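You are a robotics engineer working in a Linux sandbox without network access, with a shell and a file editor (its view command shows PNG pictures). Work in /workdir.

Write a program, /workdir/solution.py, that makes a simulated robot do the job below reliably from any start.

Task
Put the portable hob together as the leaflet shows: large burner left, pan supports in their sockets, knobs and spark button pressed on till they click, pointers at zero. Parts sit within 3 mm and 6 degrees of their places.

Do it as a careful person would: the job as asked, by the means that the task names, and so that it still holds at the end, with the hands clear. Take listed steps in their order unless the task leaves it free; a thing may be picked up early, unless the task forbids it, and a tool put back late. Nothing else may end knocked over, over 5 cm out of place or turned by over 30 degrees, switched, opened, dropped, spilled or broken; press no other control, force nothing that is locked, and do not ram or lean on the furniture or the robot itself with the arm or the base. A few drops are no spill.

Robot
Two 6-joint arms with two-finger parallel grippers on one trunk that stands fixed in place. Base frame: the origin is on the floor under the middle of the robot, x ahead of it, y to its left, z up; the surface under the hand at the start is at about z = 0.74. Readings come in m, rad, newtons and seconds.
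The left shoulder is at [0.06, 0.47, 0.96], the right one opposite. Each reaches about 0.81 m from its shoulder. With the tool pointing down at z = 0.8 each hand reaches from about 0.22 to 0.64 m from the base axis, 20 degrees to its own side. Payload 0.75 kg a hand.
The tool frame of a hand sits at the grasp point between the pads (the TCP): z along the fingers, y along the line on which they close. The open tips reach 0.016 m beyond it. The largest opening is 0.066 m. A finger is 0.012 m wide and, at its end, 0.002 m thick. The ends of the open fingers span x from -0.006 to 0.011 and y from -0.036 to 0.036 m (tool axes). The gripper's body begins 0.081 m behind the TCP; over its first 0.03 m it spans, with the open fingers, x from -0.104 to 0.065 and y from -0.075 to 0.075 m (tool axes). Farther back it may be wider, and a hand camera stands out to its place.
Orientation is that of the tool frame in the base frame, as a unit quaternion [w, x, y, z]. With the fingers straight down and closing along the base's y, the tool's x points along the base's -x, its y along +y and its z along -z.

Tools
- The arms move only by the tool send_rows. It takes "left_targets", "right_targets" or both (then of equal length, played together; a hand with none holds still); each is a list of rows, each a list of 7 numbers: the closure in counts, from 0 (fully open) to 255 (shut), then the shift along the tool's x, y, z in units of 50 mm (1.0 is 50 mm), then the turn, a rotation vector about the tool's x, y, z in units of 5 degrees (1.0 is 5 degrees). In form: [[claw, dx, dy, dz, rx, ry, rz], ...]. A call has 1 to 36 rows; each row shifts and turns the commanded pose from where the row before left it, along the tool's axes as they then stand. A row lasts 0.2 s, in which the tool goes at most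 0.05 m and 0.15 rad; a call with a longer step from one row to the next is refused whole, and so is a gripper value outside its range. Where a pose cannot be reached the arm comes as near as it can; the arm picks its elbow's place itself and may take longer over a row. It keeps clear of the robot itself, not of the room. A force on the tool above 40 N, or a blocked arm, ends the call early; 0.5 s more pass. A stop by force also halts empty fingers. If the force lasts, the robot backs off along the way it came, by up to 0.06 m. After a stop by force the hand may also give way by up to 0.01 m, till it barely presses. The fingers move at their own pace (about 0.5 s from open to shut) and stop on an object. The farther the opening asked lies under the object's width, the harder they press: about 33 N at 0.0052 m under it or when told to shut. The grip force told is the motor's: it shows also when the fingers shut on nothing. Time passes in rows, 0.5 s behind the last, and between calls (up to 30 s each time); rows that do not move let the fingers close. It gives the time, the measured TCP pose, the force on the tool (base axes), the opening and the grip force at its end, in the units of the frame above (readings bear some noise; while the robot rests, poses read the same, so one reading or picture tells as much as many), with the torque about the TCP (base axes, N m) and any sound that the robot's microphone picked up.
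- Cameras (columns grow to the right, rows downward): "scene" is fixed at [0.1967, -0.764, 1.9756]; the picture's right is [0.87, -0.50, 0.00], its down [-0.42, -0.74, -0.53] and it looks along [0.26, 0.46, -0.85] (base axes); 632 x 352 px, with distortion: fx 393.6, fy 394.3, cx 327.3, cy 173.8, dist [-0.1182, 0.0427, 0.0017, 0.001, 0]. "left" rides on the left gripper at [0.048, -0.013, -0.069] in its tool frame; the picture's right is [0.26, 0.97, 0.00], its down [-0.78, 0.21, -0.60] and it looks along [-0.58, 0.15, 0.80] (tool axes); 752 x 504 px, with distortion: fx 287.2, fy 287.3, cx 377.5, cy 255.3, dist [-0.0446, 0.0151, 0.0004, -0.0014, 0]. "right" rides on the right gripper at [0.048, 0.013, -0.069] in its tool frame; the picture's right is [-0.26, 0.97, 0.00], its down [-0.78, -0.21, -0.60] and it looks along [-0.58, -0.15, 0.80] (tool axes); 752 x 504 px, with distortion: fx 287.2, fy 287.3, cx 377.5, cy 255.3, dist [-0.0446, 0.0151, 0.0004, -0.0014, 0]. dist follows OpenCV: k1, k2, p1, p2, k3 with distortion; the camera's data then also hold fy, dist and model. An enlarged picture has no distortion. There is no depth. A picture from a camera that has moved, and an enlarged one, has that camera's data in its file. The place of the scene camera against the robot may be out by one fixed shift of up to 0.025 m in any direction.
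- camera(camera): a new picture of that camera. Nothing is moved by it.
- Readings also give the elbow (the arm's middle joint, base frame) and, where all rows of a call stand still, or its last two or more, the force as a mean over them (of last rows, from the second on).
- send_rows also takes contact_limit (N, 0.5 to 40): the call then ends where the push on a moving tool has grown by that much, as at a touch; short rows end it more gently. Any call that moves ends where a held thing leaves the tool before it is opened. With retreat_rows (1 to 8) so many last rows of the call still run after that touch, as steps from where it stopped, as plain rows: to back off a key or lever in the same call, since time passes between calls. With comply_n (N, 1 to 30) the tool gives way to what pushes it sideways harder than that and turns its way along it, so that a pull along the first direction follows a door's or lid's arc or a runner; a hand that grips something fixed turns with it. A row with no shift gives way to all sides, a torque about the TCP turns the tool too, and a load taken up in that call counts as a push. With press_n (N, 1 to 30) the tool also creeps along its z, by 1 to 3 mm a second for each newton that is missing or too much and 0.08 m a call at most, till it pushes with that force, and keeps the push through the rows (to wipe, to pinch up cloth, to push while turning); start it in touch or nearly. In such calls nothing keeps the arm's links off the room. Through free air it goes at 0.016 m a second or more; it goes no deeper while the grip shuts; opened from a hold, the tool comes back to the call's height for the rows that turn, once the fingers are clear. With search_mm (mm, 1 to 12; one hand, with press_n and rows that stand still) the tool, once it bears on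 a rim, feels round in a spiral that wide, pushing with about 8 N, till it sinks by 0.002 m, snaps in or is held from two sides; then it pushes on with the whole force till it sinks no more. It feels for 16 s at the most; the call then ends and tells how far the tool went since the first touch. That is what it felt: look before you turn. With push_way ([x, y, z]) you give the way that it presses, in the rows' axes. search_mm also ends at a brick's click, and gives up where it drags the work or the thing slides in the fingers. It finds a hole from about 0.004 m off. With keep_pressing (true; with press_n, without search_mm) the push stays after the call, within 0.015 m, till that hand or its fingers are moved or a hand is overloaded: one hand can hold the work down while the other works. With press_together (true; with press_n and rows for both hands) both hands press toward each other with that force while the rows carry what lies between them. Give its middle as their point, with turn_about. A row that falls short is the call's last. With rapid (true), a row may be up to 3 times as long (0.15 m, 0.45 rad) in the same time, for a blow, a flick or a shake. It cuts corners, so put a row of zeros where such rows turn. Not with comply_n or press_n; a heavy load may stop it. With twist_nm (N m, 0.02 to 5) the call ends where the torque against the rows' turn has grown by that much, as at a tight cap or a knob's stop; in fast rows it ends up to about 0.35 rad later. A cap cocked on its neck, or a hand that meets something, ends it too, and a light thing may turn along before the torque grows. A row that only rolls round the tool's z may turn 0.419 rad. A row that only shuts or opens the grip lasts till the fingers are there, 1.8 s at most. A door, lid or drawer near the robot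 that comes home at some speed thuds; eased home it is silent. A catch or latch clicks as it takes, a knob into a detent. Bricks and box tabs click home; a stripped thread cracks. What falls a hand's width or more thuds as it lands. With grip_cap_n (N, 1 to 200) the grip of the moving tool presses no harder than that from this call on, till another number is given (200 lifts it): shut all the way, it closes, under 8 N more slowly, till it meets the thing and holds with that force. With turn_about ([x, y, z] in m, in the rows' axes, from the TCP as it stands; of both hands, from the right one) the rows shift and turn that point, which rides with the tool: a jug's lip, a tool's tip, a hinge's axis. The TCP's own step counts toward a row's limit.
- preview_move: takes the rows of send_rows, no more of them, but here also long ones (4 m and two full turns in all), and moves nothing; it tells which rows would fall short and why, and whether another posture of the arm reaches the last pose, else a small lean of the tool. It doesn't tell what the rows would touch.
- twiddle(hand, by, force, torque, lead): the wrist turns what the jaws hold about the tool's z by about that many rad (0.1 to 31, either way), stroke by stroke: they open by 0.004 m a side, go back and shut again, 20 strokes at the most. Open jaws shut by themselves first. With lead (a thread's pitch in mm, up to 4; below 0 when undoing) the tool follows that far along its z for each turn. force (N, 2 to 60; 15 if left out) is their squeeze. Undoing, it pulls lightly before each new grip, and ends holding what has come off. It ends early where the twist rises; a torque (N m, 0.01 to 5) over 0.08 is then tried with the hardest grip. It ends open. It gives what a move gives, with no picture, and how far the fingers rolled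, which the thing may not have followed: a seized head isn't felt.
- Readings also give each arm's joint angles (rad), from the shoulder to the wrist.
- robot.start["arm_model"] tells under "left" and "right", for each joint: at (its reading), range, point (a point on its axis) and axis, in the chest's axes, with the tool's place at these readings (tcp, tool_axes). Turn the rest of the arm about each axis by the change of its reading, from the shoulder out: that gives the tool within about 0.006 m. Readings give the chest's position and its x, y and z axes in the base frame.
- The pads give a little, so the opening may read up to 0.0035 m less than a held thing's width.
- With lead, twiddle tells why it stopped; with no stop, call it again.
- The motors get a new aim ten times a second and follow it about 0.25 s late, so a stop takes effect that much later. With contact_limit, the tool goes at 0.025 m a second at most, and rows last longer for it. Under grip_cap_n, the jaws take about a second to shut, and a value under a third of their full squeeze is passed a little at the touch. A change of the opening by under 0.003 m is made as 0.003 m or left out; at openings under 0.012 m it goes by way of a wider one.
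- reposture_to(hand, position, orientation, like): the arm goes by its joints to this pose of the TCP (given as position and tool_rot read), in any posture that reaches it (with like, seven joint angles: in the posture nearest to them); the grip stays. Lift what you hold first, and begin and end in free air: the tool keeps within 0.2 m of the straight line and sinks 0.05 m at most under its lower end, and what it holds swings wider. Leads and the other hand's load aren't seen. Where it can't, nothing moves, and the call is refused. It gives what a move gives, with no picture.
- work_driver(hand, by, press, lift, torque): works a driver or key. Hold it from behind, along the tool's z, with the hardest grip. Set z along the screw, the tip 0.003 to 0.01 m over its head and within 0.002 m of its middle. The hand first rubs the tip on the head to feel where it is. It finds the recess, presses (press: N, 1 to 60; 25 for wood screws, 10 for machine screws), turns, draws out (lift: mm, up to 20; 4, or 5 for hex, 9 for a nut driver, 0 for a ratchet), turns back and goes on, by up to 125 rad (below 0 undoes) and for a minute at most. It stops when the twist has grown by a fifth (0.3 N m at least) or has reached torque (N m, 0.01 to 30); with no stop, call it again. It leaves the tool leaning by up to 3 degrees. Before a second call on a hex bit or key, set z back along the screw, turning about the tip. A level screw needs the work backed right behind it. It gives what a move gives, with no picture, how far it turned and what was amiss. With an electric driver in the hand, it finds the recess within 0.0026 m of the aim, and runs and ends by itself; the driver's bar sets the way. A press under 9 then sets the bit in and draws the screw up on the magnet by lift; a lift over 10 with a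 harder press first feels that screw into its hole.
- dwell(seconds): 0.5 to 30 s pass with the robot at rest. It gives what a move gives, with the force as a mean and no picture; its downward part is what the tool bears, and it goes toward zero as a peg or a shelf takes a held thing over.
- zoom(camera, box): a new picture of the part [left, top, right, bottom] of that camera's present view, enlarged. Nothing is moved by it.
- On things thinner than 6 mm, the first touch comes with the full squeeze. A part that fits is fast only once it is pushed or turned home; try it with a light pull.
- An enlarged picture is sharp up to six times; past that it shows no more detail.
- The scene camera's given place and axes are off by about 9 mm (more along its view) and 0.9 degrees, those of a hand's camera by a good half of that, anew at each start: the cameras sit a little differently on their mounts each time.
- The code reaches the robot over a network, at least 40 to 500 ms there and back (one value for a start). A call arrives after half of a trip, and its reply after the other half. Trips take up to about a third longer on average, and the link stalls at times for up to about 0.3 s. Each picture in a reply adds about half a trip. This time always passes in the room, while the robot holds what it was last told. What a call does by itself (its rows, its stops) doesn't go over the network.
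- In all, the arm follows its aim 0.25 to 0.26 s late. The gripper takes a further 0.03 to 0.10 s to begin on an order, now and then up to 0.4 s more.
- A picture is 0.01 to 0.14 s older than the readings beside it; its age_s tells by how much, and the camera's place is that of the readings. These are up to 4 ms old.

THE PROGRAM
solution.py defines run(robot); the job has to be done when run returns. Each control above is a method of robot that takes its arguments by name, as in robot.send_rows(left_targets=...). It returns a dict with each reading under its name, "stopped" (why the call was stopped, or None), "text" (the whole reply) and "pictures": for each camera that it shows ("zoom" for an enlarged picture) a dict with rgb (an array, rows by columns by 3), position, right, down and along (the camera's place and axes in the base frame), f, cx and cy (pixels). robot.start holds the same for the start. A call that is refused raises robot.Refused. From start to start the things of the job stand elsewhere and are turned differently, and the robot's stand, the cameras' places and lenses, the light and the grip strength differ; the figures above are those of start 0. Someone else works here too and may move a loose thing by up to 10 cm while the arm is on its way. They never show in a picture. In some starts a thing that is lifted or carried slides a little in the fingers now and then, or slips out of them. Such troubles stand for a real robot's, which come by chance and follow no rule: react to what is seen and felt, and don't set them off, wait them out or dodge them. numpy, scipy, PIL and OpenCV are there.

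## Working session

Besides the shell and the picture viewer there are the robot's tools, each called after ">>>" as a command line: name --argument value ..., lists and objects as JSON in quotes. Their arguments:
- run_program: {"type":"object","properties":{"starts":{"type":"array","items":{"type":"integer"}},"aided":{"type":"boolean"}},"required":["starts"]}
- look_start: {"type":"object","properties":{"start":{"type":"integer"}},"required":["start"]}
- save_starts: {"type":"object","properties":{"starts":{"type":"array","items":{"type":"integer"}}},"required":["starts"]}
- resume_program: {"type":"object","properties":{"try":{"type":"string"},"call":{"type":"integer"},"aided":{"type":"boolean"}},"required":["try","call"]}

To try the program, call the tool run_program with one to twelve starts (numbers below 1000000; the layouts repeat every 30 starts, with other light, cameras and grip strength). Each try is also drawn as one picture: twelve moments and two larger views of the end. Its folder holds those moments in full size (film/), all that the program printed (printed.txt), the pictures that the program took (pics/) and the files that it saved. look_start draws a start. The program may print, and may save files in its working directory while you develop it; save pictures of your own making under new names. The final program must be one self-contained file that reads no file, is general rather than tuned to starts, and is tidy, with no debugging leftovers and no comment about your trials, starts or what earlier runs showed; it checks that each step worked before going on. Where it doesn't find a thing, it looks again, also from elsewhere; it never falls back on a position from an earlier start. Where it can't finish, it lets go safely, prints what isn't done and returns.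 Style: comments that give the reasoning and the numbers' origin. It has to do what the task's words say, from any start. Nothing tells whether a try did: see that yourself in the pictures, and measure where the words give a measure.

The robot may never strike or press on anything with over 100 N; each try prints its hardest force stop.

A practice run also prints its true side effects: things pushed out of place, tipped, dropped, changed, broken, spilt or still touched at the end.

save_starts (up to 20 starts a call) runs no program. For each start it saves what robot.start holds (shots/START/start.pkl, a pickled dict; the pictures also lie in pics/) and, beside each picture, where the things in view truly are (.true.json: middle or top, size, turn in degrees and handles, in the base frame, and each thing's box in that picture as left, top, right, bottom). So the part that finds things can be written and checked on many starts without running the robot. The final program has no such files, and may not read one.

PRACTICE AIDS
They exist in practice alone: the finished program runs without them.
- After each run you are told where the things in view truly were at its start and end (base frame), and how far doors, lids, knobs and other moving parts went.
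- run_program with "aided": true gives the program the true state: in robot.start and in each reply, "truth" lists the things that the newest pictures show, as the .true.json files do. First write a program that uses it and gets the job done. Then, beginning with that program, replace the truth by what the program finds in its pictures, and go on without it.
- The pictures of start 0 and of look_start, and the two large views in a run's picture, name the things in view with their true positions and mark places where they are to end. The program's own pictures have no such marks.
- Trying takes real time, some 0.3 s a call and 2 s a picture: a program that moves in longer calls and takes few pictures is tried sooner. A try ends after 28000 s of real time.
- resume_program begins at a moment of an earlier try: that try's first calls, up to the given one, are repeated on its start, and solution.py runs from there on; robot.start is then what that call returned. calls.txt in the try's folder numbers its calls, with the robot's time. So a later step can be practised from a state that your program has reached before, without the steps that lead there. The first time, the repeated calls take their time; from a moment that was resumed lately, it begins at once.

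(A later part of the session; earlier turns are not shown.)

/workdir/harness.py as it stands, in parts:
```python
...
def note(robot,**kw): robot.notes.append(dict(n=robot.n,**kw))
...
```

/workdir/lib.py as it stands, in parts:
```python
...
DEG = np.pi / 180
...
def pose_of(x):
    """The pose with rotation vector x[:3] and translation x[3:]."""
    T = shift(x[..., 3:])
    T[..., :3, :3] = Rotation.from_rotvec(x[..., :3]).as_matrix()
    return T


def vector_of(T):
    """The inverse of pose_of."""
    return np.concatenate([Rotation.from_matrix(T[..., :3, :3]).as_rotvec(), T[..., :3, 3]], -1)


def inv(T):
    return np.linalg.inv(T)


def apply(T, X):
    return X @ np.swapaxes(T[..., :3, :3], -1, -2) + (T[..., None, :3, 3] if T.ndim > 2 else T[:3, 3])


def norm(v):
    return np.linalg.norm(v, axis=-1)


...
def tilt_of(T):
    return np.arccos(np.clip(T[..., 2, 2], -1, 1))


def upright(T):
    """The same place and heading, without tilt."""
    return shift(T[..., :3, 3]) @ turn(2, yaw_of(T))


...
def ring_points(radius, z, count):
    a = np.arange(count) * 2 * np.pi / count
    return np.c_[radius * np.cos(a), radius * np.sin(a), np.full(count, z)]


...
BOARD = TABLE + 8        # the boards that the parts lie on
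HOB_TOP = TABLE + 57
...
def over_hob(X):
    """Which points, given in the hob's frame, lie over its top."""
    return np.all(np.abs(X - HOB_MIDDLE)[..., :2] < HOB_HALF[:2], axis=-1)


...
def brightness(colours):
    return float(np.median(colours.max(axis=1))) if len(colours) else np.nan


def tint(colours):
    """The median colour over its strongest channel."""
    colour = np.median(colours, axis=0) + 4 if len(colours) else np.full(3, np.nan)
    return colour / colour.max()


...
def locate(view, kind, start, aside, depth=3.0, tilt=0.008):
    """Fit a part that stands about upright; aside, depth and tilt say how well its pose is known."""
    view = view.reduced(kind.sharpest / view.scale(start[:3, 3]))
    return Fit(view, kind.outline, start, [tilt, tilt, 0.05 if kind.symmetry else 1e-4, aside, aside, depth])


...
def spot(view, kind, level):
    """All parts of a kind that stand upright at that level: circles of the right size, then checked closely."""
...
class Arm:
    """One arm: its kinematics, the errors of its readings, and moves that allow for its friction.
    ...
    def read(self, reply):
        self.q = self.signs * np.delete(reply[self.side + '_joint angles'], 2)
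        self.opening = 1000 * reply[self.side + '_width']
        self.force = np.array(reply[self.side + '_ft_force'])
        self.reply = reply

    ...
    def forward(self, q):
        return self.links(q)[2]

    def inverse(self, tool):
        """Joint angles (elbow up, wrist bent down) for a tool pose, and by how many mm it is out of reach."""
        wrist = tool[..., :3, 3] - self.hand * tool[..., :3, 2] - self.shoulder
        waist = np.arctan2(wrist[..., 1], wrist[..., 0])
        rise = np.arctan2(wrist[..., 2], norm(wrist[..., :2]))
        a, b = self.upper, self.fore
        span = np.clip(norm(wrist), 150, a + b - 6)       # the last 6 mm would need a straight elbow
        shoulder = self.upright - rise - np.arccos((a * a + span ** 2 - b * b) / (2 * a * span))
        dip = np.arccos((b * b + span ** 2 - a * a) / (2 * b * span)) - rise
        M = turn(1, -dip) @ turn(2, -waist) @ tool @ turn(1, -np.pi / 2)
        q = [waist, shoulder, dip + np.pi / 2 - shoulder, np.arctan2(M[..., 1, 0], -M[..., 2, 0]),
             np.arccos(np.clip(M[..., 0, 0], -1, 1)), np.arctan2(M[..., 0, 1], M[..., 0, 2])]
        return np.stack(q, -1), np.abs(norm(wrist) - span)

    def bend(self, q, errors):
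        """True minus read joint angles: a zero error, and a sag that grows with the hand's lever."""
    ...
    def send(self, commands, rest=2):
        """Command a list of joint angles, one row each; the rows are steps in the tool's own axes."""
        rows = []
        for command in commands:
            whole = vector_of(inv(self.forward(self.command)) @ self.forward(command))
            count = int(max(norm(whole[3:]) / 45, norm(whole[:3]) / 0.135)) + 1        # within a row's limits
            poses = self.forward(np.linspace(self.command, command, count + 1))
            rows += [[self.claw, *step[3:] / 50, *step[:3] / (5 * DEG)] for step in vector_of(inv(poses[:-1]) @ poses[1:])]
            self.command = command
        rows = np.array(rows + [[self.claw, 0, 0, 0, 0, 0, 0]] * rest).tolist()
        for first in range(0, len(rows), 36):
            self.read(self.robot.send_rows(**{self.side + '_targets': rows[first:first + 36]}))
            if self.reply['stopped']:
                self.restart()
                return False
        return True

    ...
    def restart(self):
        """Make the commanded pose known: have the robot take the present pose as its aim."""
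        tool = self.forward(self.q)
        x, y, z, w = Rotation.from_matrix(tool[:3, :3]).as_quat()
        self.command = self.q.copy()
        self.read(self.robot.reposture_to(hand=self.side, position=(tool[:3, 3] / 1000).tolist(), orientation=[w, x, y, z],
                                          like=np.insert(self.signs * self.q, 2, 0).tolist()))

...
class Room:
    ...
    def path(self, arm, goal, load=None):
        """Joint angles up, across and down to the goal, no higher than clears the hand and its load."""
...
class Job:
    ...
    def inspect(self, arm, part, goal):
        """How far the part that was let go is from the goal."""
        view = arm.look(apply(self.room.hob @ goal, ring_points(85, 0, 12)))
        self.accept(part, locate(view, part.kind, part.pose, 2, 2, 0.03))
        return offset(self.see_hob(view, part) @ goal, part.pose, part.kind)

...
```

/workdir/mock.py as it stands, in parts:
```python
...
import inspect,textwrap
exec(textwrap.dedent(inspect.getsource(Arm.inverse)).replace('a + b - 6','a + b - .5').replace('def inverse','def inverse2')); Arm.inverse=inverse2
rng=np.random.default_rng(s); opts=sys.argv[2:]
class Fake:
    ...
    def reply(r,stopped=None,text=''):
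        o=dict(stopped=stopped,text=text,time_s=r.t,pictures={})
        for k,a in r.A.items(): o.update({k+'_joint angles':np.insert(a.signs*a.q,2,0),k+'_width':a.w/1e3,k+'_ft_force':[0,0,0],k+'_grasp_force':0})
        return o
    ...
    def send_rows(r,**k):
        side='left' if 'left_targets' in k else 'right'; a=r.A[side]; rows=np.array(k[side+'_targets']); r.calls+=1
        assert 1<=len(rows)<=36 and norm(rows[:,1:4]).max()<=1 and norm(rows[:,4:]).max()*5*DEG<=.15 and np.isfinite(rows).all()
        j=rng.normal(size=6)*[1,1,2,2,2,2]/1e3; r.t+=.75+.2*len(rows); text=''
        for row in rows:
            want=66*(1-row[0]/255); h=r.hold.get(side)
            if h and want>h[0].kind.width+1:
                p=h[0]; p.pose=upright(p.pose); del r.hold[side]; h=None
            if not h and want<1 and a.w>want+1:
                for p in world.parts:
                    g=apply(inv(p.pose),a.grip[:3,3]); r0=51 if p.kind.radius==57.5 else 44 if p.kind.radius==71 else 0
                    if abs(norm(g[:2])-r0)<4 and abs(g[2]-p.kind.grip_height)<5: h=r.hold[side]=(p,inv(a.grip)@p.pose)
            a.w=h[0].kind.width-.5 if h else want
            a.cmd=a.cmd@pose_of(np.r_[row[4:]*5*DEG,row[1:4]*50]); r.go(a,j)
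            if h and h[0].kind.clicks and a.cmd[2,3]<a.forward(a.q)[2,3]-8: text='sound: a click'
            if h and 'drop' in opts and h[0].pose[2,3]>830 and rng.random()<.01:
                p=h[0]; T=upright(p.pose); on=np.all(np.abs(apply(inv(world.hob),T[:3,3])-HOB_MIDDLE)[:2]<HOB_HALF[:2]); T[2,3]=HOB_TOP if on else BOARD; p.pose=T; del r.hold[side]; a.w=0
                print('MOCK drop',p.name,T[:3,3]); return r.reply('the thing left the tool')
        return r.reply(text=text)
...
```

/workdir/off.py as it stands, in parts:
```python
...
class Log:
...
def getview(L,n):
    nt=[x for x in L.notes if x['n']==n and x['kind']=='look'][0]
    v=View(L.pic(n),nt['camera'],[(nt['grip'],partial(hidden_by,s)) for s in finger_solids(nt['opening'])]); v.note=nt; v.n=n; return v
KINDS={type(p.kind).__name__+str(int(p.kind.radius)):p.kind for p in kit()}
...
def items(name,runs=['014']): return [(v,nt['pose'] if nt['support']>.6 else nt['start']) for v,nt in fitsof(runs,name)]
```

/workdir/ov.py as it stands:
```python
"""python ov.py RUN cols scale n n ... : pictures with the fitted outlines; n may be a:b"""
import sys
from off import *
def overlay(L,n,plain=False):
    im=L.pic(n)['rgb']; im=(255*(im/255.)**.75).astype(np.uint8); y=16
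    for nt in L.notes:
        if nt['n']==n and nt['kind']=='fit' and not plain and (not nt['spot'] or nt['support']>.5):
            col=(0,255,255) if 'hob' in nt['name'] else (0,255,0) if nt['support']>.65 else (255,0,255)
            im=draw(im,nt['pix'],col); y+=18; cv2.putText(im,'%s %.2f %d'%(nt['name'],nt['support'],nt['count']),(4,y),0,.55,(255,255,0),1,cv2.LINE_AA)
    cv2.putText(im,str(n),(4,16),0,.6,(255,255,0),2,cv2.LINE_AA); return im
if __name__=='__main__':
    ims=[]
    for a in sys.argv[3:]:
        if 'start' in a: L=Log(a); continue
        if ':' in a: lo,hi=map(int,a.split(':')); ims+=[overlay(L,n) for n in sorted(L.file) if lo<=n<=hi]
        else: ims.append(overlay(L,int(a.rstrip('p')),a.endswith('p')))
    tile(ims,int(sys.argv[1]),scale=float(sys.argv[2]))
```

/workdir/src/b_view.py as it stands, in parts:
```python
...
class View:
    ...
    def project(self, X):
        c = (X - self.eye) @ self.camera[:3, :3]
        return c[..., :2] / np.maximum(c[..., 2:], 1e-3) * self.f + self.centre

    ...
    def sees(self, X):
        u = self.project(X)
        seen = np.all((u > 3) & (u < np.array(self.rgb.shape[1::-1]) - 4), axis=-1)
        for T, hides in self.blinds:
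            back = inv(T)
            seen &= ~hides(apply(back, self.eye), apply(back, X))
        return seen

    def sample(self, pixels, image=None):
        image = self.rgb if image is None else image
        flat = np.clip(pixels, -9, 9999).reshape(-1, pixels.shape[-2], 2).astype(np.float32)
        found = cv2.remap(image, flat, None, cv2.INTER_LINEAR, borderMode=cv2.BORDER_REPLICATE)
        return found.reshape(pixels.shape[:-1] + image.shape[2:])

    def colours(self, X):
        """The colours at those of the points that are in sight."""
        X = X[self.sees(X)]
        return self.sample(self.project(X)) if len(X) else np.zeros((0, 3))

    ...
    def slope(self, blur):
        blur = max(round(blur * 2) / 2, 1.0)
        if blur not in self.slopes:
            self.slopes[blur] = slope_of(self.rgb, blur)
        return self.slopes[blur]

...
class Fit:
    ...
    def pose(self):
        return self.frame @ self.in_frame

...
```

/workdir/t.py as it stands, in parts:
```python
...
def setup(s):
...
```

```bash
cd /workdir && cat > e1.py <<'EOF'
from off import *
for name,k in KINDS.items():
    it=items(name,['013','014']); sup=[];dz=[]
    if not it: continue
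    for v,T in it:
        if T[2,3]>760: continue
        f=locate(v,k,upright(T),2,2); sup.append(f.support); dz.append(f.pose[2,3])
    print(name,len(it),np.round(np.percentile(sup,[0,10,25,50]),2),'z',np.round(np.percentile(dz,[0,25,50,75,100]),1))
EOF
python e1.py
cat > e2.py <<'EOF'
# detector vs truth on survey pictures
from off import *
from t import setup
import sys,time
runs=sys.argv[1:] or ['013','014']
for r in runs:
  for d in sorted(glob.glob('/workdir/runs/'+r+'*')):
    s=int(d.split('start')[1]); L=Log(d); _,W=setup(s%30 if s>=40 else s)
    ns=sorted({nt['n'] for nt in L.notes if nt['kind']=='fit' and nt['spot']})
    for n in ns:
        v=getview(L,n); hob=v.note['hob']; out=[]; t=time.process_time(); got=set()
        for name,k in KINDS.items():
            for level in (BOARD-2,HOB_TOP):
                for f in spot(v,k,level):
                    if over_hob(apply(inv(hob),f.pose[:3,3]))!=(level==HOB_TOP): continue
                    p=min(W.parts,key=lambda p:norm(p.pose[:2,3]-f.pose[:2,3])); dd=norm(p.pose[:2,3]-f.pose[:2,3])
                    ok=dd<25 and p.kind.radius==k.radius and type(p.kind) is type(k)
                    if ok: got.add(p.name); out.append('%s:%.2f'%(name,f.support))
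                    else: out.append('FALSE(%s %.2f %s near %s %.0f)'%(name,f.support,np.round(f.pose[:3,3]),p.name,dd))
        missed=[p.name for p in W.parts if p.name not in got and v.sees(apply(p.pose,ring_points(p.kind.radius+6,p.kind.height,16))).mean()>.9]
        print(os.path.basename(d),n,' '.join(out),'MISSED',missed,'%.1fs'%(time.process_time()-t))
EOF
python e2.py
```

```text
Liner57 3 [0.94 0.95 0.95 0.95] z [748.7 748.8 748.9 749.  749.1]
Head22 19 [0.91 0.92 0.96 0.99] z [747.8 748.  748.1 748.4 749.5]
Head29 10 [0.93 0.96 0.97 0.98] z [747.4 747.8 748.1 748.4 749.2]
Ring29 10 [0.55 0.67 0.79 0.83] z [747.8 748.  748.5 748.8 749.5]
Ring22 10 [0.63 0.71 0.73 0.98] z [748.  748.2 749.  749.3 749.6]
Cap29 10 [0.41 0.69 0.74 0.83] z [740.5 747.3 747.6 748.1 748.7]
Cap22 10 [0.73 0.76 0.81 0.92] z [748.3 748.4 748.4 749.  749.7]
Support71 13 [0.74 0.76 0.76 0.8 ] z [746.2 747.  748.3 748.8 749.2]
Knob18 22 [0.7  0.77 0.83 0.88] z [744.4 746.7 747.8 748.6 749.8]
Button9 10 [0.82 0.86 0.89 0.91] z [745.2 746.5 747.1 747.6 748.7]
013_start0 45 Liner57:0.96 Head22:0.94 Head29:0.88 FALSE(Cap29 0.89 [594. 158. 739.] near large burner head 22) FALSE(Cap22 0.68 [687. 160. 743.] near small burner head 29) FALSE(Knob18 0.79 [461. 295. 775.] near right drip liner 6) Knob18:1.00 Knob18:1.00 Button9:0.75 MISSED [] 9.1s
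013_start0 47 Liner57:0.71 Liner57:1.00 Head22:0.74 Head29:0.90 FALSE(Cap29 0.94 [590. 161. 741.] near large burner head 16) FALSE(Cap22 0.66 [591.  -3. 799.] near large burner head 172) MISSED [] 9.0s
013_start0 50 Ring29:0.98 Ring22:0.93 Cap29:0.75 Cap22:0.70 FALSE(Cap22 0.83 [ 807. -209.  749.] near small burner cap 217) FALSE(Cap22 0.76 [ 805. -361.  749.] near small burner cap 156) FALSE(Cap22 0.67 [ 801. -307.  748.] near small burner cap 160) FALSE(Cap22 0.73 [ 826. -145.  748.] near small burner cap 277) FALSE(Cap22 0.68 [ 827. -361.  746.] near small burner cap 178) FALSE(Cap22 0.69 [ 820. -303.  747.] near small burner cap 180) Support71:0.82 Support71:0.82 MISSED [] 10.9s
013_start0 52 Cap22:0.90 Support71:0.88 Support71:0.83 MISSED [] 9.8s
013_start0 54 Ring29:0.99 Ring22:0.91 FALSE(Cap29 1.00 [ 560. -358.  747.] near large flame ring 7) Cap29:0.83 Cap22:0.90 Support71:0.81 MISSED [] 10.0s
013_start0 56 Ring29:0.96 Ring22:0.93 Cap29:0.79 Cap22:0.83 Support71:0.84 Support71:0.76 MISSED [] 10.6s
013_start0 59 Liner57:0.74 Liner57:0.86 FALSE(Head22 0.65 [575. 175. 765.] near large burner head 7) Head22:0.90 Head29:1.00 Knob18:1.00 Knob18:0.91 Button9:0.85 MISSED [] 9.3s
013_start1 44 Liner57:0.92 Head22:0.98 Head29:0.97 FALSE(Cap22 0.74 [688. 182. 743.] near small burner head 23) Knob18:1.00 Knob18:0.96 Button9:0.83 MISSED [] 7.8s
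013_start1 46 Liner57:0.95 Liner57:0.89 Head22:0.96 Head29:0.88 FALSE(Cap29 0.78 [584. 180. 746.] near large burner head 14) FALSE(Cap22 0.72 [680. 177. 737.] near small burner head 22) Knob18:1.00 MISSED [] 7.1s
013_start1 49 Ring29:0.97 Cap29:0.89 Cap22:0.82 Support71:0.83 Support71:0.95 FALSE(Knob18 0.69 [ 581. -364.  748.] near large flame ring 15) MISSED [] 6.8s
013_start1 51 Ring29:0.86 Cap22:0.90 Support71:0.87 Support71:0.84 MISSED [] 6.9s
013_start1 53 Ring29:0.97 Ring22:1.00 Cap29:0.79 Support71:0.86 FALSE(Knob18 0.65 [555. -38. 803.] near right knob 232) MISSED [] 7.4s
013_start2 44 Liner57:0.91 Head22:0.94 Head29:0.90 FALSE(Cap22 0.76 [679. 157. 744.] near small burner head 26) FALSE(Knob18 0.83 [450. 286. 773.] near right drip liner 11) Knob18:1.00 Knob18:1.00 Button9:0.71 MISSED [] 7.1s
013_start2 47 Liner57:0.83 Liner57:0.71 Head29:0.85 FALSE(Cap22 0.69 [576. -35. 789.] near large burner head 210) Knob18:1.00 Knob18:1.00 FALSE(Knob18 0.67 [569. -17. 804.] near right knob 193) Button9:0.78 MISSED ['large flame ring', 'small burner cap'] 6.7s
013_start2 49 Liner57:0.86 Liner57:0.90 Head22:1.00 FALSE(Head22 0.72 [572. 170. 764.] near large burner head 11) Head29:0.98 Knob18:0.94 Knob18:1.00 Button9:0.79 MISSED [] 7.3s
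013_start2 52 Ring29:0.99 Ring22:1.00 Cap29:0.89 FALSE(Cap22 1.00 [ 407. -350.  746.] near small flame ring 10) Cap22:0.77 Support71:0.85 Support71:0.94 MISSED [] 7.7s
013_start2 54 Ring29:1.00 FALSE(Cap29 1.00 [ 569. -342.  744.] near large flame ring 16) Cap22:0.89 Support71:0.92 Support71:0.85 MISSED [] 7.8s
013_start2 56 Ring29:0.96 Ring22:0.97 Support71:0.86 Support71:0.85 MISSED ['large burner cap'] 8.8s
013_start2 58 Ring29:1.00 Ring22:0.93 FALSE(Cap29 1.00 [ 571. -347.  749.] near large flame ring 12) Cap29:0.71 Cap22:0.86 Support71:0.82 Support71:0.84 FALSE(Knob18 1.00 [582. -25. 804.] near large burner head 200) MISSED [] 8.9s
013_start2 60 Head22:0.69 Head29:0.78 Ring29:0.89 Ring22:0.79 FALSE(Ring22 0.66 [ 809. -346.  737.] near small burner cap 161) Cap29:1.00 FALSE(Cap22 0.80 [681. 219. 748.] near small burner head 42) FALSE(Cap22 0.77 [ 837. -149.  747.] near small burner cap 281) FALSE(Cap22 0.70 [ 817. -297.  737.] near small burner cap 179) FALSE(Cap22 0.73 [ 589. -192.  796.] near large flame ring 168) Support71:0.92 MISSED [] 9.6s
013_start4 44 Liner57:1.00 Head22:0.98 Head29:0.92 Knob18:0.97 Knob18:1.00 Button9:0.71 MISSED [] 7.6s
013_start4 46 Liner57:0.69 Liner57:0.84 Head22:0.81 FALSE(Head22 0.66 [586. 171. 754.] near large burner head 3) Head29:0.80 FALSE(Cap29 0.93 [595. 151. 738.] near large burner head 23) FALSE(Cap22 0.66 [686. 166. 740.] near small burner head 25) FALSE(Cap22 0.69 [508. 152. 744.] near right knob 8) Knob18:0.96 MISSED ['large flame ring', 'large burner cap', 'small burner cap'] 7.1s
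013_start4 49 Ring29:1.00 Cap29:0.88 Cap22:0.91 FALSE(Cap22 0.83 [ 400. -363.  743.] near small flame ring 5) FALSE(Cap22 0.70 [ 566. -199.  797.] near large flame ring 159) Support71:0.85 Support71:0.96 FALSE(Knob18 0.68 [ 575. -351.  750.] near large flame ring 10) FALSE(Knob18 0.71 [ 575. -192.  788.] near large flame ring 166) MISSED [] 7.2s
013_start4 51 Ring29:1.00 FALSE(Ring22 0.79 [ 564. -344.  732.] near large flame ring 14) FALSE(Cap29 0.99 [ 564. -345.  740.] near large flame ring 13) Cap29:0.87 Cap22:0.89 Support71:0.80 MISSED [] 7.3s
013_start4 53 Ring29:0.83 Ring22:0.95 Cap29:0.95 Cap22:0.91 MISSED [] 6.8s
014_start6 45 Liner57:0.98 Liner57:0.65 Head22:1.00 Head29:0.92 Knob18:1.00 Knob18:0.96 Button9:0.72 MISSED [] 6.9s
014_start6 48 Liner57:0.93 Liner57:0.85 Head22:0.69 Head29:0.75 FALSE(Cap29 0.76 [568. 157. 751.] near large burner head 7) FALSE(Cap29 0.66 [658. 149. 748.] near small burner head 9) FALSE(Cap22 0.86 [658. 142. 748.] near small burner head 14) FALSE(Cap22 0.91 [632. 279. 718.] near left drip liner 7) Knob18:0.93 MISSED ['large flame ring', 'small flame ring', 'large burner cap', 'small burner cap'] 6.3s
014_start6 51 Ring29:1.00 Ring22:1.00 FALSE(Ring22 0.72 [ 577. -347.  732.] near large flame ring 14) FALSE(Cap29 0.99 [ 576. -348.  740.] near large flame ring 14) Cap29:0.93 Cap22:0.97 Support71:0.80 Support71:0.84 MISSED ['left knob'] 7.3s
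014_start7 45 Liner57:1.00 Head22:1.00 Head29:0.94 FALSE(Cap29 0.78 [706. 169. 743.] near small burner head 37) Knob18:1.00 Knob18:0.95 Button9:0.75 MISSED [] 7.5s
014_start7 47 Liner57:0.96 Liner57:0.83 Head22:0.85 Head29:0.90 FALSE(Cap29 0.89 [604. 166. 737.] near large burner head 29) FALSE(Cap29 0.69 [687. 174. 747.] near small burner head 19) FALSE(Cap22 0.66 [697. 165. 739.] near small burner head 32) Knob18:1.00 MISSED ['large flame ring', 'small burner cap'] 6.9s
014_start7 50 Ring29:0.98 FALSE(Ring22 0.72 [ 783. -290.  751.] near small burner cap 166) Cap29:0.70 Cap22:0.84 Support71:0.81 Support71:0.95 MISSED [] 8.5s
014_start8 44 Liner57:0.88 Head22:1.00 Head29:1.00 Knob18:1.00 Knob18:1.00 MISSED ['spark button'] 7.5s
014_start8 47 Liner57:0.69 Head29:0.87 FALSE(Cap29 0.77 [597. 136. 746.] near large burner head 27) Knob18:1.00 Knob18:1.00 Button9:0.83 MISSED [] 7.0s
014_start8 49 Liner57:0.82 Liner57:1.00 Head22:1.00 Head29:0.93 FALSE(Cap22 0.73 [518. 144. 743.] near right knob 14) FALSE(Cap22 0.77 [600. -19. 802.] near large burner head 180) Knob18:0.95 Knob18:1.00 FALSE(Knob18 1.00 [ 600. -193.  803.] near small burner cap 164) Button9:0.81 MISSED [] 8.1s
014_start8 52 Ring29:1.00 Ring22:1.00 FALSE(Ring22 0.69 [ 793. -285.  751.] near small burner cap 181) Cap29:0.76 Cap22:0.85 Support71:0.78 Support71:0.92 FALSE(Knob18 0.85 [ 810. -280.  741.] near small burner cap 199) MISSED [] 8.5s
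014_start9 44 Liner57:0.92 Head22:0.91 Head29:0.89 FALSE(Cap22 0.74 [685. 148. 744.] near small burner head 32) FALSE(Knob18 0.71 [462. 279. 770.] near right drip liner 9) Knob18:1.00 Knob18:1.00 Button9:0.74 MISSED [] 8.5s
014_start9 46 Liner57:0.93 Liner57:0.86 Head22:0.81 Head29:0.88 FALSE(Cap29 0.68 [672. 153. 741.] near small burner head 19) FALSE(Cap22 0.68 [677. 146. 739.] near small burner head 28) FALSE(Cap22 0.67 [584. 139. 747.] near large burner head 26) MISSED ['large flame ring', 'small burner cap'] 6.3s
014_start9 49 Ring29:0.98 Ring22:0.99 Cap22:0.94 Support71:0.82 Support71:0.91 MISSED ['large burner cap'] 7.4s
014_start9 51 Ring29:0.97 Ring22:0.86 FALSE(Ring22 0.80 [ 792. -334.  749.] near small burner cap 145) FALSE(Ring22 0.69 [ 794. -280.  745.] near small burner cap 165) Cap29:0.85 FALSE(Cap22 0.94 [ 571. -365.  720.] near large flame ring 8) Cap22:0.86 FALSE(Cap22 0.95 [ 798. -334.  750.] near small burner cap 151) Support71:0.86 FALSE(Knob18 0.70 [ 796. -281.  748.] near small burner cap 165) MISSED [] 9.8s
```

```bash
cd /workdir && python ov.py 3 0.7 013_start0 47p 50p 013_start2 58p 014_start6 51p 014_start8 49p 014_start9 49p
```

```text
(no output)
```

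View /workdir/v/m.png

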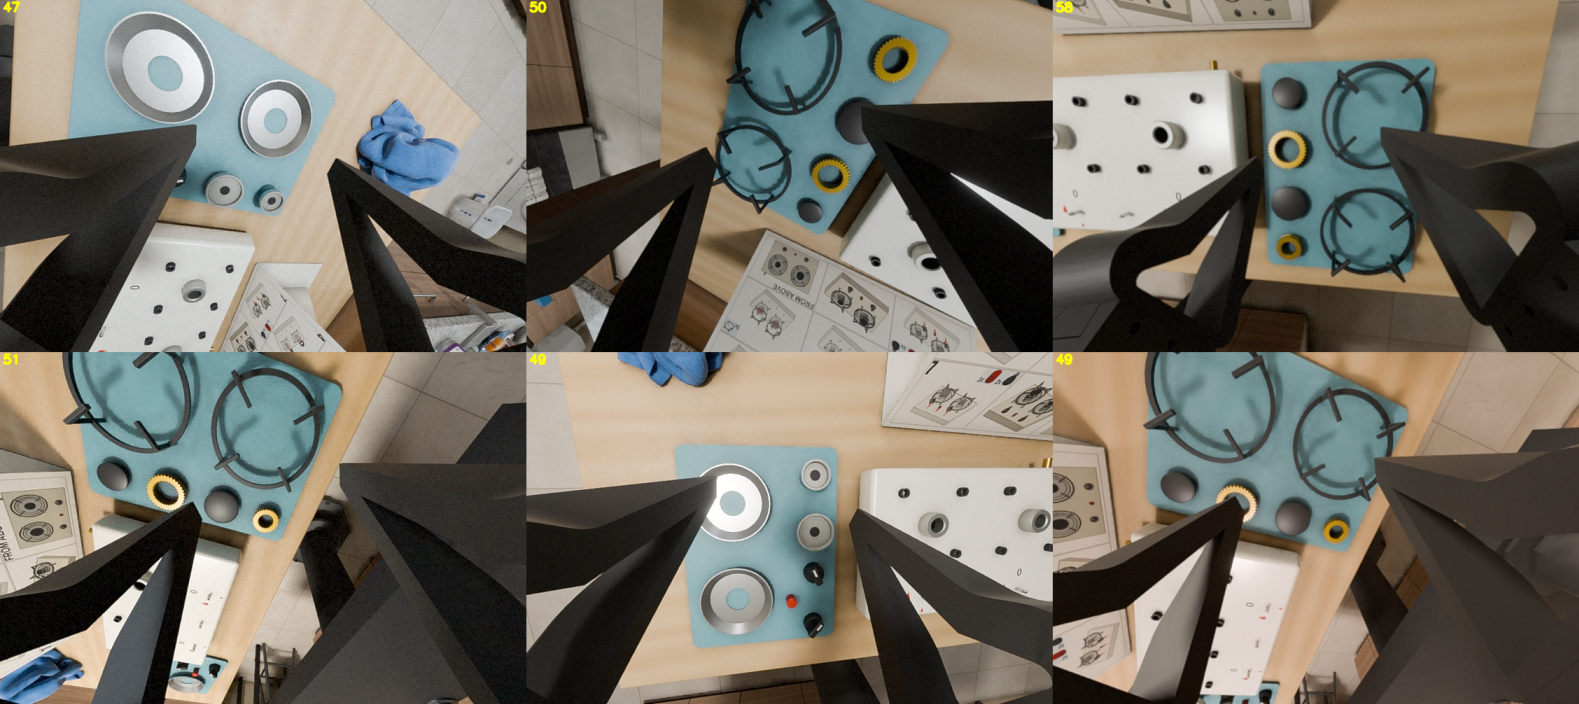

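```bash
cd /workdir && cat > e3.py <<'EOF'
from off import *
from t import setup
import sys,time
C=[]
for r in ['012','013','014']:
  for d in sorted(glob.glob('/workdir/runs/'+r+'*')):
    s=int(d.split('start')[1]); L=Log(d); _,W=setup(s)
    ns=sorted({nt['n'] for nt in L.notes if nt['kind']=='fit' and nt['spot']})
    for n in ns:
        v=getview(L,n); hob=v.note['hob']
        for name in ['Cap29','Cap22','Knob18','Ring29','Ring22','Head22','Head29','Button9','Liner57','Support71']:
            k=KINDS[name]
            for level in (BOARD-2,HOB_TOP):
                for f in spot(v,k,level):
                    if over_hob(apply(inv(hob),f.pose[:3,3]))!=(level==HOB_TOP): continue
                    p=min(W.parts,key=lambda p:norm(p.pose[:2,3]-f.pose[:2,3])); dd=norm(p.pose[:2,3]-f.pose[:2,3])
                    ok=dd<25 and p.kind.radius==k.radius and type(p.kind) is type(k)
                    C.append((d,n,name,level,ok,f.pose,f.support,f.count))
pickle.dump(C,open('cands.pkl','wb'))
EOF
timeout 570 python e3.py; python - <<'EOF'
import sys; sys.path.insert(0,'/workdir')
from off import *
C=pickle.load(open('/workdir/cands.pkl','rb'))
for name in KINDS:
    for ok in (1,0):
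        c=[x for x in C if x[2]==name and x[4]==ok]
        if c: print(name,ok,len(c),'dz',np.round(np.percentile([x[5][2,3]-x[3] for x in c],[0,10,50,90,100]),1),'tilt',np.round(np.percentile([tilt_of(x[5])/DEG for x in c],[50,90,100]),1))
EOF
```

```text
Liner57 1 30 dz [-1.5  0.2  4.6  6.8  8.5] tilt [0.2 0.5 0.6]
Head22 1 18 dz [-0.7 -0.2  1.7  3.2  4.2] tilt [0.3 0.4 0.4]
Head22 0 3 dz [ 8.3 10.3 18.3 19.1 19.3] tilt [0.3 0.3 0.3]
Head29 1 20 dz [-0.6  1.4  2.8  3.9  5.1] tilt [0.2 0.3 0.4]
Ring29 1 19 dz [0.  1.  2.1 4.2 5.6] tilt [0.2 0.4 0.7]
Ring22 1 13 dz [0.9 1.3 5.  7.2 7.8] tilt [0.2 0.4 0.6]
Ring22 0 7 dz [-14.4 -14.3  -1.1   4.7   4.7] tilt [0.5 0.7 0.9]
Cap29 1 15 dz [-7.8 -6.6 -0.5  1.9  2.3] tilt [0.1 0.5 0.7]
Cap29 0 16 dz [-8.7 -7.6 -2.7  2.2  4.8] tilt [0.3 0.7 0.9]
Cap22 1 17 dz [-11.   -9.1  -0.8   2.9   3.1] tilt [0.4 0.9 1.4]
Cap22 0 31 dz [-28.3  -9.   -0.5   2.9   5. ] tilt [0.2 0.6 0.8]
Support71 1 33 dz [-0.4  0.9  2.1  2.9  3.3] tilt [0.2 0.3 0.8]
Knob18 1 30 dz [-6.1 -3.5 -1.   1.2  2.3] tilt [0.2 0.4 0.6]
Knob18 0 12 dz [-8.8 -4.7  6.  27.1 28.9] tilt [0.2 0.3 0.4]
Button9 1 12 dz [-6.  -5.3 -3.4 -0.5  0.2] tilt [0.1 0.3 0.4]
```

```bash
cd /workdir && cat > e4.py <<'EOF'
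from off import *
C=pickle.load(open('/workdir/cands.pkl','rb')); V={}
def gv(d,n):
    if (d,n) not in V: V[d,n]=getview(Log(d),n)
    return V[d,n]
def P(a): return np.round(np.percentile(a,[0,10,50,90,100]),2) if len(a) else ''
def feats(v,k,T):
    col=lambda r,z,n=16: v.colours(apply(T,np.vstack([ring_points(x,z,n) for x in np.atleast_1d(r)])))
    F={}
    if isinstance(k,Cap):
        X=apply(T,np.vstack([ring_points(k.radius*x,12,16) for x in (.15,.3,.45,.6,.75)])); X=X[v.sees(X)]
        top=v.sample(v.project(X)); 
        F['clutter']=np.mean(norm(v.sample(v.project(X),v.slope(1))))
        F['sat90']=np.percentile(1-(top.min(1)+4)/(top.max(1)+4),90)
        F['ratio']=brightness(top)/brightness(col(k.radius+10,0,24)); F['b']=brightness(top)
        F['b90']=np.percentile(top.max(1),90)/brightness(col(k.radius+10,0,24))
    if isinstance(k,Knob):
        foot=col([10,13],14.7); rd=brightness(col(28,0)); ptr=v.colours(apply(T,np.array([[6,0,27.4],[9,0,27.4],[12,0,27.4]])))
        F['foot']=brightness(foot)/rd; F['foot80']=np.percentile(foot.max(1),80)/rd; F['ptr']=brightness(ptr)/brightness(foot); F['ptr/rd']=brightness(ptr)/rd; F['sat']=1-tint(foot).min()
    if isinstance(k,Ring):
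        c=col((k.radius+k.bore)/2,16,24)+4
        F['b/g']=np.median(c[:,2]/c[:,1]); F['b/g85']=np.percentile(c[:,2]/c[:,1],85); F['g/r']=np.median(c[:,1]/c[:,0]); F['g/r85']=np.percentile(c[:,1]/c[:,0],85)
    return F
for name in ['Cap29','Cap22','Knob18','Ring22','Ring29']:
    R={0:[],1:[]}
    for d,n,nm,level,ok,T,sup,cnt in C:
        if nm==name: R[int(ok)].append(feats(gv(d,n),KINDS[name],T))
    for f in R[1][0]: print(name,f,'T',P([x[f] for x in R[1]]),'F',P([x[f] for x in R[0]]))
EOF
python e4.py
```

```text
Cap29 clutter T [0.08 0.14 0.19 0.27 0.41] F [0.32 0.36 0.44 0.57 0.59]
Cap29 sat90 T [0.03 0.04 0.1  0.21 0.25] F [0.04 0.07 0.2  0.75 0.9 ]
Cap29 ratio T [0.15 0.22 0.34 0.47 0.78] F [0.37 0.79 0.84 0.95 0.98]
Cap29 b T [ 10.55  26.46  37.89  59.82 111.38] F [ 51.03  64.45 114.09 138.08 139.41]
Cap29 b90 T [0.23 0.31 0.52 0.74 1.  ] F [0.9  0.96 1.06 1.62 2.43]
Cap22 clutter T [0.14 0.16 0.21 0.38 0.46] F [0.12 0.42 0.51 0.58 0.65]
Cap22 sat90 T [0.03 0.04 0.09 0.19 0.23] F [0.07 0.08 0.16 0.39 0.67]
Cap22 ratio T [0.25 0.28 0.37 0.68 0.74] F [0.06 0.26 0.65 0.93 0.98]
Cap22 b T [ 31.01  38.3   47.69  90.05 102.02] F [  5.19  37.    94.48 143.03 181.86]
Cap22 b90 T [0.35 0.38 0.5  0.84 0.91] F [0.49 0.74 0.95 1.1  1.75]
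Knob18 foot T [0.07 0.1  0.18 0.28 0.46] F [0.29 0.38 0.56 0.64 0.66]
Knob18 foot80 T [0.16 0.22 0.28 0.47 0.6 ] F [0.62 0.62 0.71 0.8  0.97]
Knob18 ptr T [ 3.07  5.26  8.3  25.3  33.01] F [nan nan nan nan nan]
Knob18 ptr/rd T [1.3  1.32 1.55 2.47 2.81] F [nan nan nan nan nan]
Knob18 sat T [0.03 0.04 0.09 0.17 0.23] F [0.02 0.11 0.25 0.57 0.68]
Ring22 b/g T [0.06 0.06 0.09 0.46 0.57] F [0.49 0.68 0.83 0.87 0.92]
Ring22 b/g85 T [0.07 0.07 0.13 0.66 0.7 ] F [0.84 0.85 0.87 1.04 1.08]
Ring22 g/r T [0.64 0.67 0.7  0.81 0.81] F [0.83 0.83 0.92 1.04 1.06]
Ring22 g/r85 T [0.64 0.68 0.71 0.84 0.86] F [0.85 0.85 0.94 1.31 1.37]
Ring29 b/g T [0.05 0.05 0.13 0.63 0.79] F 
Ring29 b/g85 T [0.05 0.07 0.28 0.81 0.88] F 
Ring29 g/r T [0.66 0.72 0.78 0.83 0.88] F 
Ring29 g/r85 T [0.68 0.73 0.79 0.88 0.93] F 
```

```bash
cd /workdir && sed -n '/CHECKPOINT/,$p' runs/013_start1/log.txt | cut -c1-170 | head -120
```

```text
CHECKPOINT 53
n53 t143 ROUTE small burner head left az -20 lean 31 top -> az -38 lean 31 top [ 0. 90.  0.]
n54 t153   mv r 1 by [-39.7 -43.6  68.7] err [-2.5  0.8 -6.1] dq [  0  19   2   7  14 -18] F [-4  0 -3] w 66.0
n55 t161   mv l 1 by [ 338.6 -234.7 -228.5] err [ -5.    4.2 -16.9] dq [ 1 19 10  8  1 -6] F [-7  3  1] w 58.0
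n56 t161   fit Head22 sup 0.58 n 84 d [-0.2 -0.1 -0. ] [1.5 0.7 2.6]
n57 t163   mv l 1 by [ 6.6 -3.5 -1.4] err [-1.1 -2.2 -0.3] dq [ -2  -1   3 -10  -5   5] F [-6  3  2] w 58.0
n58 t163   fit Head22 sup 0.57 n 82 d [-0.1 -0.  -0. ] [ 0.  -0.2 -0.7]
n59 t165   mv l 1 by [ 1.1  2.  -0.3] err [-1.2  0.1 -0.4] dq [-1  0  0  3  6  5] F [-9  4  0] w 58.0
n60 t167   mv l 1 by [  1.2  -0.1 -13.1] err [ 0.   0.1 -0.6] dq [-1  2 -2  7  2 -3] F [-4  2  2] w 58.0
n60 t167  settled 0.16
n61 t168  opening (0,) 42.9 32.8
n62 t170   mv l 1 by [ 0. -0. 24.] err [ 2.4 -0.3  2.2] dq [  0   4 -14   5   7  -7] F [10 -5 -2] w 42.9
n63 t174   mv l 3 by [-119.6 -212.2   59.3] err [0.3 0.2 9.2] dq [  3 -19  11  -8  -2   7] F [0 0 1] w 42.9
n64 t174   fit Head22 sup 0.64 n 85 d [ 2.8 -1.9 -0. ] [-0.1  1.7 -1. ]
n64 t174   fit hob_outline sup 0.99 n 85 d [ 0.1 -0.1 -0. ] [0.8 1.2 0.5]
n64 t174  held vs seat [ 2.2 -2.3 -0.1 -0.1  0.4 45.5]
n65 t176   mv l 1 by [  1.4   0.3 -24.5] err [ 0.6  0.4 -9.7] dq [ 1 17 -3  1 -8 -2] F [-7  7  0] w 42.9
n66 t176   fit Head22 sup 0.75 n 100 d [-1.1 -1.5 -0. ] [ 0.7 -0.6 -0.1]
n66 t176   fit hob_outline sup 0.97 n 114 d [ 0.  -0.1  0.1] [-0.  -0.5  1.1]
n66 t176  held vs seat [-0.9 -1.2  0.1  1.   0.5 10.7]
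n67 t179   mv l 1 by [-0.7 -0.6  9.3] err [-0.4  0.5 -5.3] dq [-1 10 -4  3  2 -2] F [ 11 -11  -2] w 42.9
n68 t180   mv l 1 by [ 0.6 -0.6  5.3] err [-0.7  0.8 -1.6] dq [0 1 2 0 3 0] F [ 10 -10  -4] w 42.9
n69 t182   mv l 1 by [ 0.6 -0.6  1.7] err [ 0.6 -0.5  4.7] dq [  0   0 -15   0  13  -2] F [-6  7 -2] w 42.9
n70 t183   mv l 1 by [-0.5  0.5 -4.7] err [-1.2  1.7 -6.1] dq [ 0  0 17  2 -9 -3] F [-9  8  0] w 42.9
n71 t184   mv l 1 by [ 1.1 -1.8  6.1] err [-0.7  0.1 -0. ] dq [ 1 -2  4 -5  0  8] F [ 0 -1 -4] w 42.9
n72 t186   mv l 1 by [ 0.7 -0.1  0. ] err [-0.1 -0.5  0.3] dq [-1 -4  9  0 -9 -1] F [-3  2  1] w 42.9
n72 t186  settled 0.56
n73 t188   mv l 2 by [ -0.1   0.8 -21.3] err [ 1.1 -0.5  1.9] dq [-1 -3  3  5 -7 -2] F [-10  10   2] w 42.9
n74 t188   fit Head22 sup 0.72 n 96 d [-0.6 -0.3 -0. ] [ 0.2 -0.3 -0.1]
n74 t188   fit hob_outline sup 0.92 n 92 d [ 0.1 -0.2 -0.1] [-0.7 -0.4  0.7]
n74 t188  held vs seat [-1.3 -1.3  0.1  2.   0.   1. ]
n75 t191  opening (58,) 58.0 0.1
n76 t193   mv l 1 by [ 0.  -0.  28.5] err [ 1.4 -1.4  2.9] dq [  0   8 -24   0  12   0] F [ 10 -11  -2] w 58.0
n77 t193   fit Head22 sup 0.86 n 124 d [1.3 1.7 0. ] [-1.6  0.3 -1.3]
n77 t193   fit hob_outline sup 0.99 n 123 d [ 0.1 -0.   0. ] [-0.  -0.   0.1]
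n77 t193 INSPECT small burner head aside 0.5 above 0.3 turned 0.3 [553.65 -23.52 797.58]
CHECKPOINT 77
n77 t193 ROUTE small burner head right az  28 lean 25 top -> az  -8 lean 25 top [  0. -90.   0.]
n79 t204   mv l 1 by [-226.9  448.6  172.5] err [-2.  -0.7  6.5] dq [ -5 -30   5   1  -7  -3] F [ 4 -1  0] w 58.0
n80 t212   mv r 1 by [ 226.1  398.7 -165.3] err [-1.5  3.1 -3.5] dq [ 5  7 -2 -1 -7 14] F [-6 -6  0] w 58.0
n81 t212   fit Head22 sup 0.64 n 92 d [ 0.2  0.1 -0. ] [ 7.7  3.3 -0. ]
n82 t214   mv r 1 by [  9.8  -2.4 -17.6] err [ 2.1 -1.6  0.2] dq [-4  3 -6  0  3 -2] F [-9 -8  1] w 58.0
n83 t214   fit Head22 sup 0.54 n 78 d [ 0.4 -0.4  0. ] [ 0.5 -0.  -0.3]
n84 t216   mv r 1 by [-1.7  1.4 -0.5] err [-0.1 -0.6 -2.4] dq [-1  1  4  1 -4  0] F [12 11 -1] w 58.0
n85 t218   mv r 1 by [  0.1   0.6 -11.1] err [0.  0.9 1.1] dq [ 1  2 -8  0  5 -9] F [1 2 2] w 58.0
n86 t219   mv r 1 by [ 0.3 -0.6 -1.1] err [-1.2 -0.3 -1.4] dq [ 1 -2  7  0 -2  0] F [3 4 1] w 58.0
n87 t220   mv r 1 by [ 0.6 -0.3  1.4] err [-0.7  0.3 -0.3] dq [ 1 -3  7  0 -5  0] F [11 11 -1] w 58.0
n88 t222   mv r 1 by [ 1.  -0.   0.3] err [-0.7  0.6 -0.8] dq [ 1 -2  7  0 -7  0] F [5 4 1] w 58.0
n89 t223   mv r 1 by [ 0.7 -0.5  0.8] err [-0.1 -2.4 -0.3] dq [-3 -1  0  2  9 -2] F [ 8  9 -2] w 58.0
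n90 t225   mv r 1 by [0.1 2.3 0.3] err [ 1.6 -0.3  2.8] dq [-2 -2 -5  2  2  0] F [-6 -6  1] w 58.0
n91 t226   mv r 1 by [-1.3  0.6 -2.8] err [-0.6 -0.2 -0.6] dq [ 2  0  2 -6  1  4] F [-4 -4  1] w 58.0
n91 t226  settled 0.31
n92 t228  opening (0,) 43.2 33.1
n93 t230   mv r 1 by [ 0.  0. 24.] err [-0.7 -0.6 -4. ] dq [0 5 1 0 0 1] F [ 6  6 -4] w 43.2
n94 t233   mv r 3 by [ -16.8 -179.9   18.4] err [ 1.8 -0.5 -1.4] dq [-2  7 -7  0  2  1] F [4 2 1] w 43.2
n95 t233   fit Head22 sup 0.74 n 99 d [-3.6  0.1 -0. ] [-0.4 -1.4  0.4]
n95 t233   fit hob_outline sup 0.22 n 23 d [-0.  -0.2  0. ] [ 7.1 -0.6  0.5]
Traceback (most recent call last):
  File "solution.py", line 1380, in dev
    try: main(rec)
         ~~~~^^^^^
  File "solution.py", line 1453, in main
    job.move(part); checkpoint(job,robot)
    ~~~~~~~~^^^^^^
  File "solution.py", line 1344, in move
    self.place(arm, part, goal @ end @ inv(start))
    ~~~~~~~~~~^^^^^^^^^^^^^^^^^^^^^^^^^^^^^^^^^^^^
  File "solution.py", line 1300, in place
    seat = self.see_held(arm, part, goal)
  File "solution.py", line 1393, in g
    r=f(self,*a,**k); after(self,r,*a,**k); return r
  File "solution.py", line 1193, in see_held
    return self.see_hob(view, part) @ goal
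           ~~~~~~~~~~~~^^^^^^^^^^^^
  File "solution.py", line 1175, in see_hob
    raise Setback('the hob is not where it was')
<run_path>.Setback: the hob is not where it was
```

```bash
cd /workdir && cat > lagfit.py <<'EOF'
from off import *
import sys,inspect,textwrap
exec(textwrap.dedent(inspect.getsource(Arm.inverse)).replace('a + b - 6','a + b - .5').replace('def inverse','def inverse2')); Arm.inverse2=inverse2
class FR: pass
def series(d):
    L=Log(d); r=FR(); r.start=L.start; A={s:Arm(r,s) for s in('left','right')}; cmd={}; D={s:[] for s in A}
    for n,name,kw,rep in L.log:
        if name=='reposture_to':
            a=A[kw['hand']]; cmd[a.side]=a.forward(a.signs*np.delete(kw['like'],2)); a.read(rep)
        if name=='send_rows':
            s='left' if 'left_targets' in kw else 'right'; a=A[s]; q0=a.q; cs=[cmd[s]]
            for row in np.array(kw[s+'_targets']): cs.append(cs[-1]@pose_of(np.r_[row[4:]*5*DEG,row[1:4]*50]))
            cmd[s]=cs[-1]; a.read(rep); c=a.inverse2(np.array(cs))[0]
            # direction of last motion beyond 25 mrad, per joint (0: unclear)
            way=np.zeros(6)
            for j in range(6):
                dd=c[-1,j]-c[::-1,j]; k=np.flatnonzero(np.abs(dd)>[.008,.04,.04,.015,.03,.015][j])
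                if len(k) and (dd[:k[0]]*np.sign(dd[k[0]])>-1e-3).all(): way[j]=np.sign(dd[k[0]])
            D[s].append(dict(n=n,q=a.q,c=c[-1],way=way,held=a.opening<60 and rep[s+'_grasp_force']>5,rest=not np.any(np.array(kw[s+'_targets'])[-1,1:]),F=a.force))
    return A,D
def levers(a,q):
    e=np.zeros(19); e[6:10]=1; return a.bend(q,e)
if __name__=='__main__':
  for r in sys.argv[1:]:
    for d in sorted(glob.glob('/workdir/runs/'+r+'*')):
        A,D=series(d)
        for s in A:
            X=[x for x in D[s] if x['rest'] and not x['held']]
            if len(X)<20: continue
            q=np.array([x['q'] for x in X]); e=(q-np.array([x['c'] for x in X]))*1e3; w=np.array([x['way'] for x in X]); lv=levers(A[s],q); out=''
            for j in range(6):
                m=(w[:,j]!=0)&(q[:,2]>.8)&(q[:,4]>.4); M=np.c_[np.ones(m.sum()),-w[m,j]]
                if j in(1,2,3,4): M=np.c_[M,lv[m,j]]
                p=np.linalg.lstsq(M,e[m,j],rcond=None)[0]; out+=' | '+' '.join('%5.1f'%v for v in p)+' (%.1f)'%np.std(e[m,j]-M@p)
            print(os.path.basename(d)[4:],s[0],m.sum(),out)
EOF
python lagfit.py 012 013 014
```

```text
start0 l 12  |   1.4   1.1 (2.2) |   4.8  12.2  22.0 (6.0) |   5.4   7.1  17.1 (8.0) |  -1.3  -0.4  57.1 (2.7) |  -1.9   4.4  30.0 (4.6) |   2.1   4.1 (3.0)
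start1 l 9  |   0.5   1.5 (3.3) | -18.7  16.2  65.4 (3.5) | -26.9   1.7  82.2 (4.6) |  -0.3   2.5  24.5 (2.4) |   2.0   4.3  13.5 (3.1) |   1.8   4.0 (4.3)
start1 r 11  |  -0.3   0.9 (2.4) |  -8.3  11.1  54.1 (5.3) |   7.1   5.9   1.3 (4.6) |  -1.0   1.7  37.7 (3.5) |  -1.7   4.1 -39.2 (3.2) |   0.7   4.6 (4.3)
start2 r 15  |  -0.2   3.1 (2.2) |  -5.5  11.3  46.8 (4.5) |  12.3   8.6 -12.4 (3.9) |   0.1  -1.4  39.5 (4.0) |   1.8   4.8  20.9 (4.6) |  -1.8   4.1 (3.2)
start6 r 31  |  -0.2   1.7 (2.1) |  -4.6  12.7  53.5 (5.7) |  -1.5   9.5   3.8 (8.0) |  -0.5   1.4  58.1 (3.9) |   3.0   2.9  39.8 (4.5) |  -1.7   4.7 (4.7)
start7 l 27  |   1.8   1.2 (2.4) |  -9.1  11.8  50.7 (3.7) |  -1.5   6.4  30.8 (7.2) |  -0.8   1.8  35.6 (4.9) |   1.1   2.0  22.0 (4.9) |   2.8   3.2 (5.0)
start8 r 27  |  -1.3   0.3 (2.6) |   1.3  11.8  27.5 (5.0) |   0.7   7.2  35.9 (6.2) |   0.5   2.4  33.0 (4.1) |   0.2   4.3  17.9 (4.5) |  -1.4   2.5 (5.1)
start9 l 25  |  -1.1   1.0 (3.2) |  -9.7  13.8  62.4 (5.9) |  16.4   1.7 -47.8 (7.4) |  -0.8   3.9  53.4 (4.7) |   2.3   3.5   8.3 (5.9) |  -1.5   0.8 (7.5)
```

```bash
cd /workdir && cat > lagfit2.py <<'EOF'
from lagfit import *
Q=[];E=[];W=[];LV=[];G=[];g=0
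for r in ['012','013','014']:
    for d in sorted(glob.glob('/workdir/runs/'+r+'*')):
        A,D=series(d)
        for s in A:
            X=[x for x in D[s] if x['rest']]; g+=1
            for x in X: Q.append(x['q']);E.append(1e3*(x['q']-x['c']));W.append(x['way']);LV.append(levers(A[s],x['q']));G.append(g)
Q,E,W,LV,G=map(np.array,(Q,E,W,LV,G)); a=A['left']; R=np.full(E.shape,np.nan)
for j in range(6):
    m=(W[:,j]!=0)&(Q[:,2]>.7)&(Q[:,4]>.4)
    for name,M in (('c,play,lev',np.c_[np.ones(len(Q)),-W[:,j],LV[:,j]]),('play,lev',np.c_[-W[:,j],LV[:,j]]),('+w|lev|',np.c_[-W[:,j],LV[:,j],-W[:,j]*abs(LV[:,j])])):
        p=np.linalg.lstsq(M[m],E[m,j],rcond=None)[0]; r=E[:,j]-M@p
        gm=np.array([r[m&(G==k)].mean() for k in np.unique(G) if (m&(G==k)).sum()>7])
        print(j,m.sum(),name,p,'sd %.1f'%r[m].std(),'between arms %.1f'%gm.std(),'lever range',np.percentile(LV[m,j],[5,95]))
        if name=='play,lev': R[W[:,j]!=0,j]=r[W[:,j]!=0]
m=np.isfinite(R).all(1); print(m.sum())
T0=a.forward(Q[m]); T1=a.forward(Q[m]+R[m]/1e3); dp=(T1-T0)[:,:3,3]; dr=vector_of(inv(T0)@T1)[:,:3]/DEG
print('pos sd',dp.std(0),'rot sd',dr.std(0)); print(np.corrcoef(R[m].T))
EOF
python lagfit2.py
```

```text
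0 253 c,play,lev [-0.14  1.07  0.  ] sd 2.9 between arms 1.3 lever range [0. 0.]
0 253 play,lev [1.07 0.  ] sd 2.9 between arms 1.3 lever range [0. 0.]
0 253 +w|lev| [1.07 0.   0.  ] sd 2.9 between arms 1.3 lever range [0. 0.]
1 244 c,play,lev [-5.25 12.43 45.69] sd 5.7 between arms 1.7 lever range [0.27 0.65]
1 244 play,lev [12.12 35.46] sd 5.8 between arms 1.7 lever range [0.27 0.65]
1 244 +w|lev| [-0.1  36.57 25.14] sd 5.0 between arms 1.6 lever range [0.27 0.65]
2 227 c,play,lev [ 3.23  6.82 14.37] sd 8.5 between arms 3.4 lever range [0.21 0.41]
2 227 play,lev [ 6.78 24.17] sd 8.5 between arms 3.4 lever range [0.21 0.41]
2 227 +w|lev| [ 6.18 24.14  1.9 ] sd 8.5 between arms 3.4 lever range [0.21 0.41]
3 246 c,play,lev [-0.17  2.11 34.36] sd 4.2 between arms 1.4 lever range [-0.1   0.11]
3 246 play,lev [ 2.11 34.36] sd 4.2 between arms 1.4 lever range [-0.1   0.11]
3 246 +w|lev| [ 2.19 34.75 -1.64] sd 4.2 between arms 1.4 lever range [-0.1   0.11]
4 238 c,play,lev [ 0.51  3.62 11.52] sd 5.3 between arms 1.7 lever range [-0.06  0.1 ]
4 238 play,lev [ 3.7  15.16] sd 5.3 between arms 1.7 lever range [-0.06  0.1 ]
4 238 +w|lev| [ 3.9  15.99 -5.38] sd 5.3 between arms 1.7 lever range [-0.06  0.1 ]
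5 250 c,play,lev [-0.33  3.18  0.  ] sd 5.6 between arms 2.7 lever range [0. 0.]
5 250 play,lev [3.17 0.  ] sd 5.6 between arms 2.7 lever range [0. 0.]
5 250 +w|lev| [3.17 0.   0.  ] sd 5.6 between arms 2.7 lever range [0. 0.]
239
pos sd [1.33 1.2  1.89] rot sd [0.18 0.24 0.22]
[[ 1.    0.04  0.01 -0.24 -0.04  0.47]
 [ 0.04  1.   -0.78  0.03  0.59 -0.05]
 [ 0.01 -0.78  1.   -0.06 -0.82  0.05]
 [-0.24  0.03 -0.06  1.    0.02 -0.67]
 [-0.04  0.59 -0.82  0.02  1.   -0.  ]
 [ 0.47 -0.05  0.05 -0.67 -0.    1.  ]]
```

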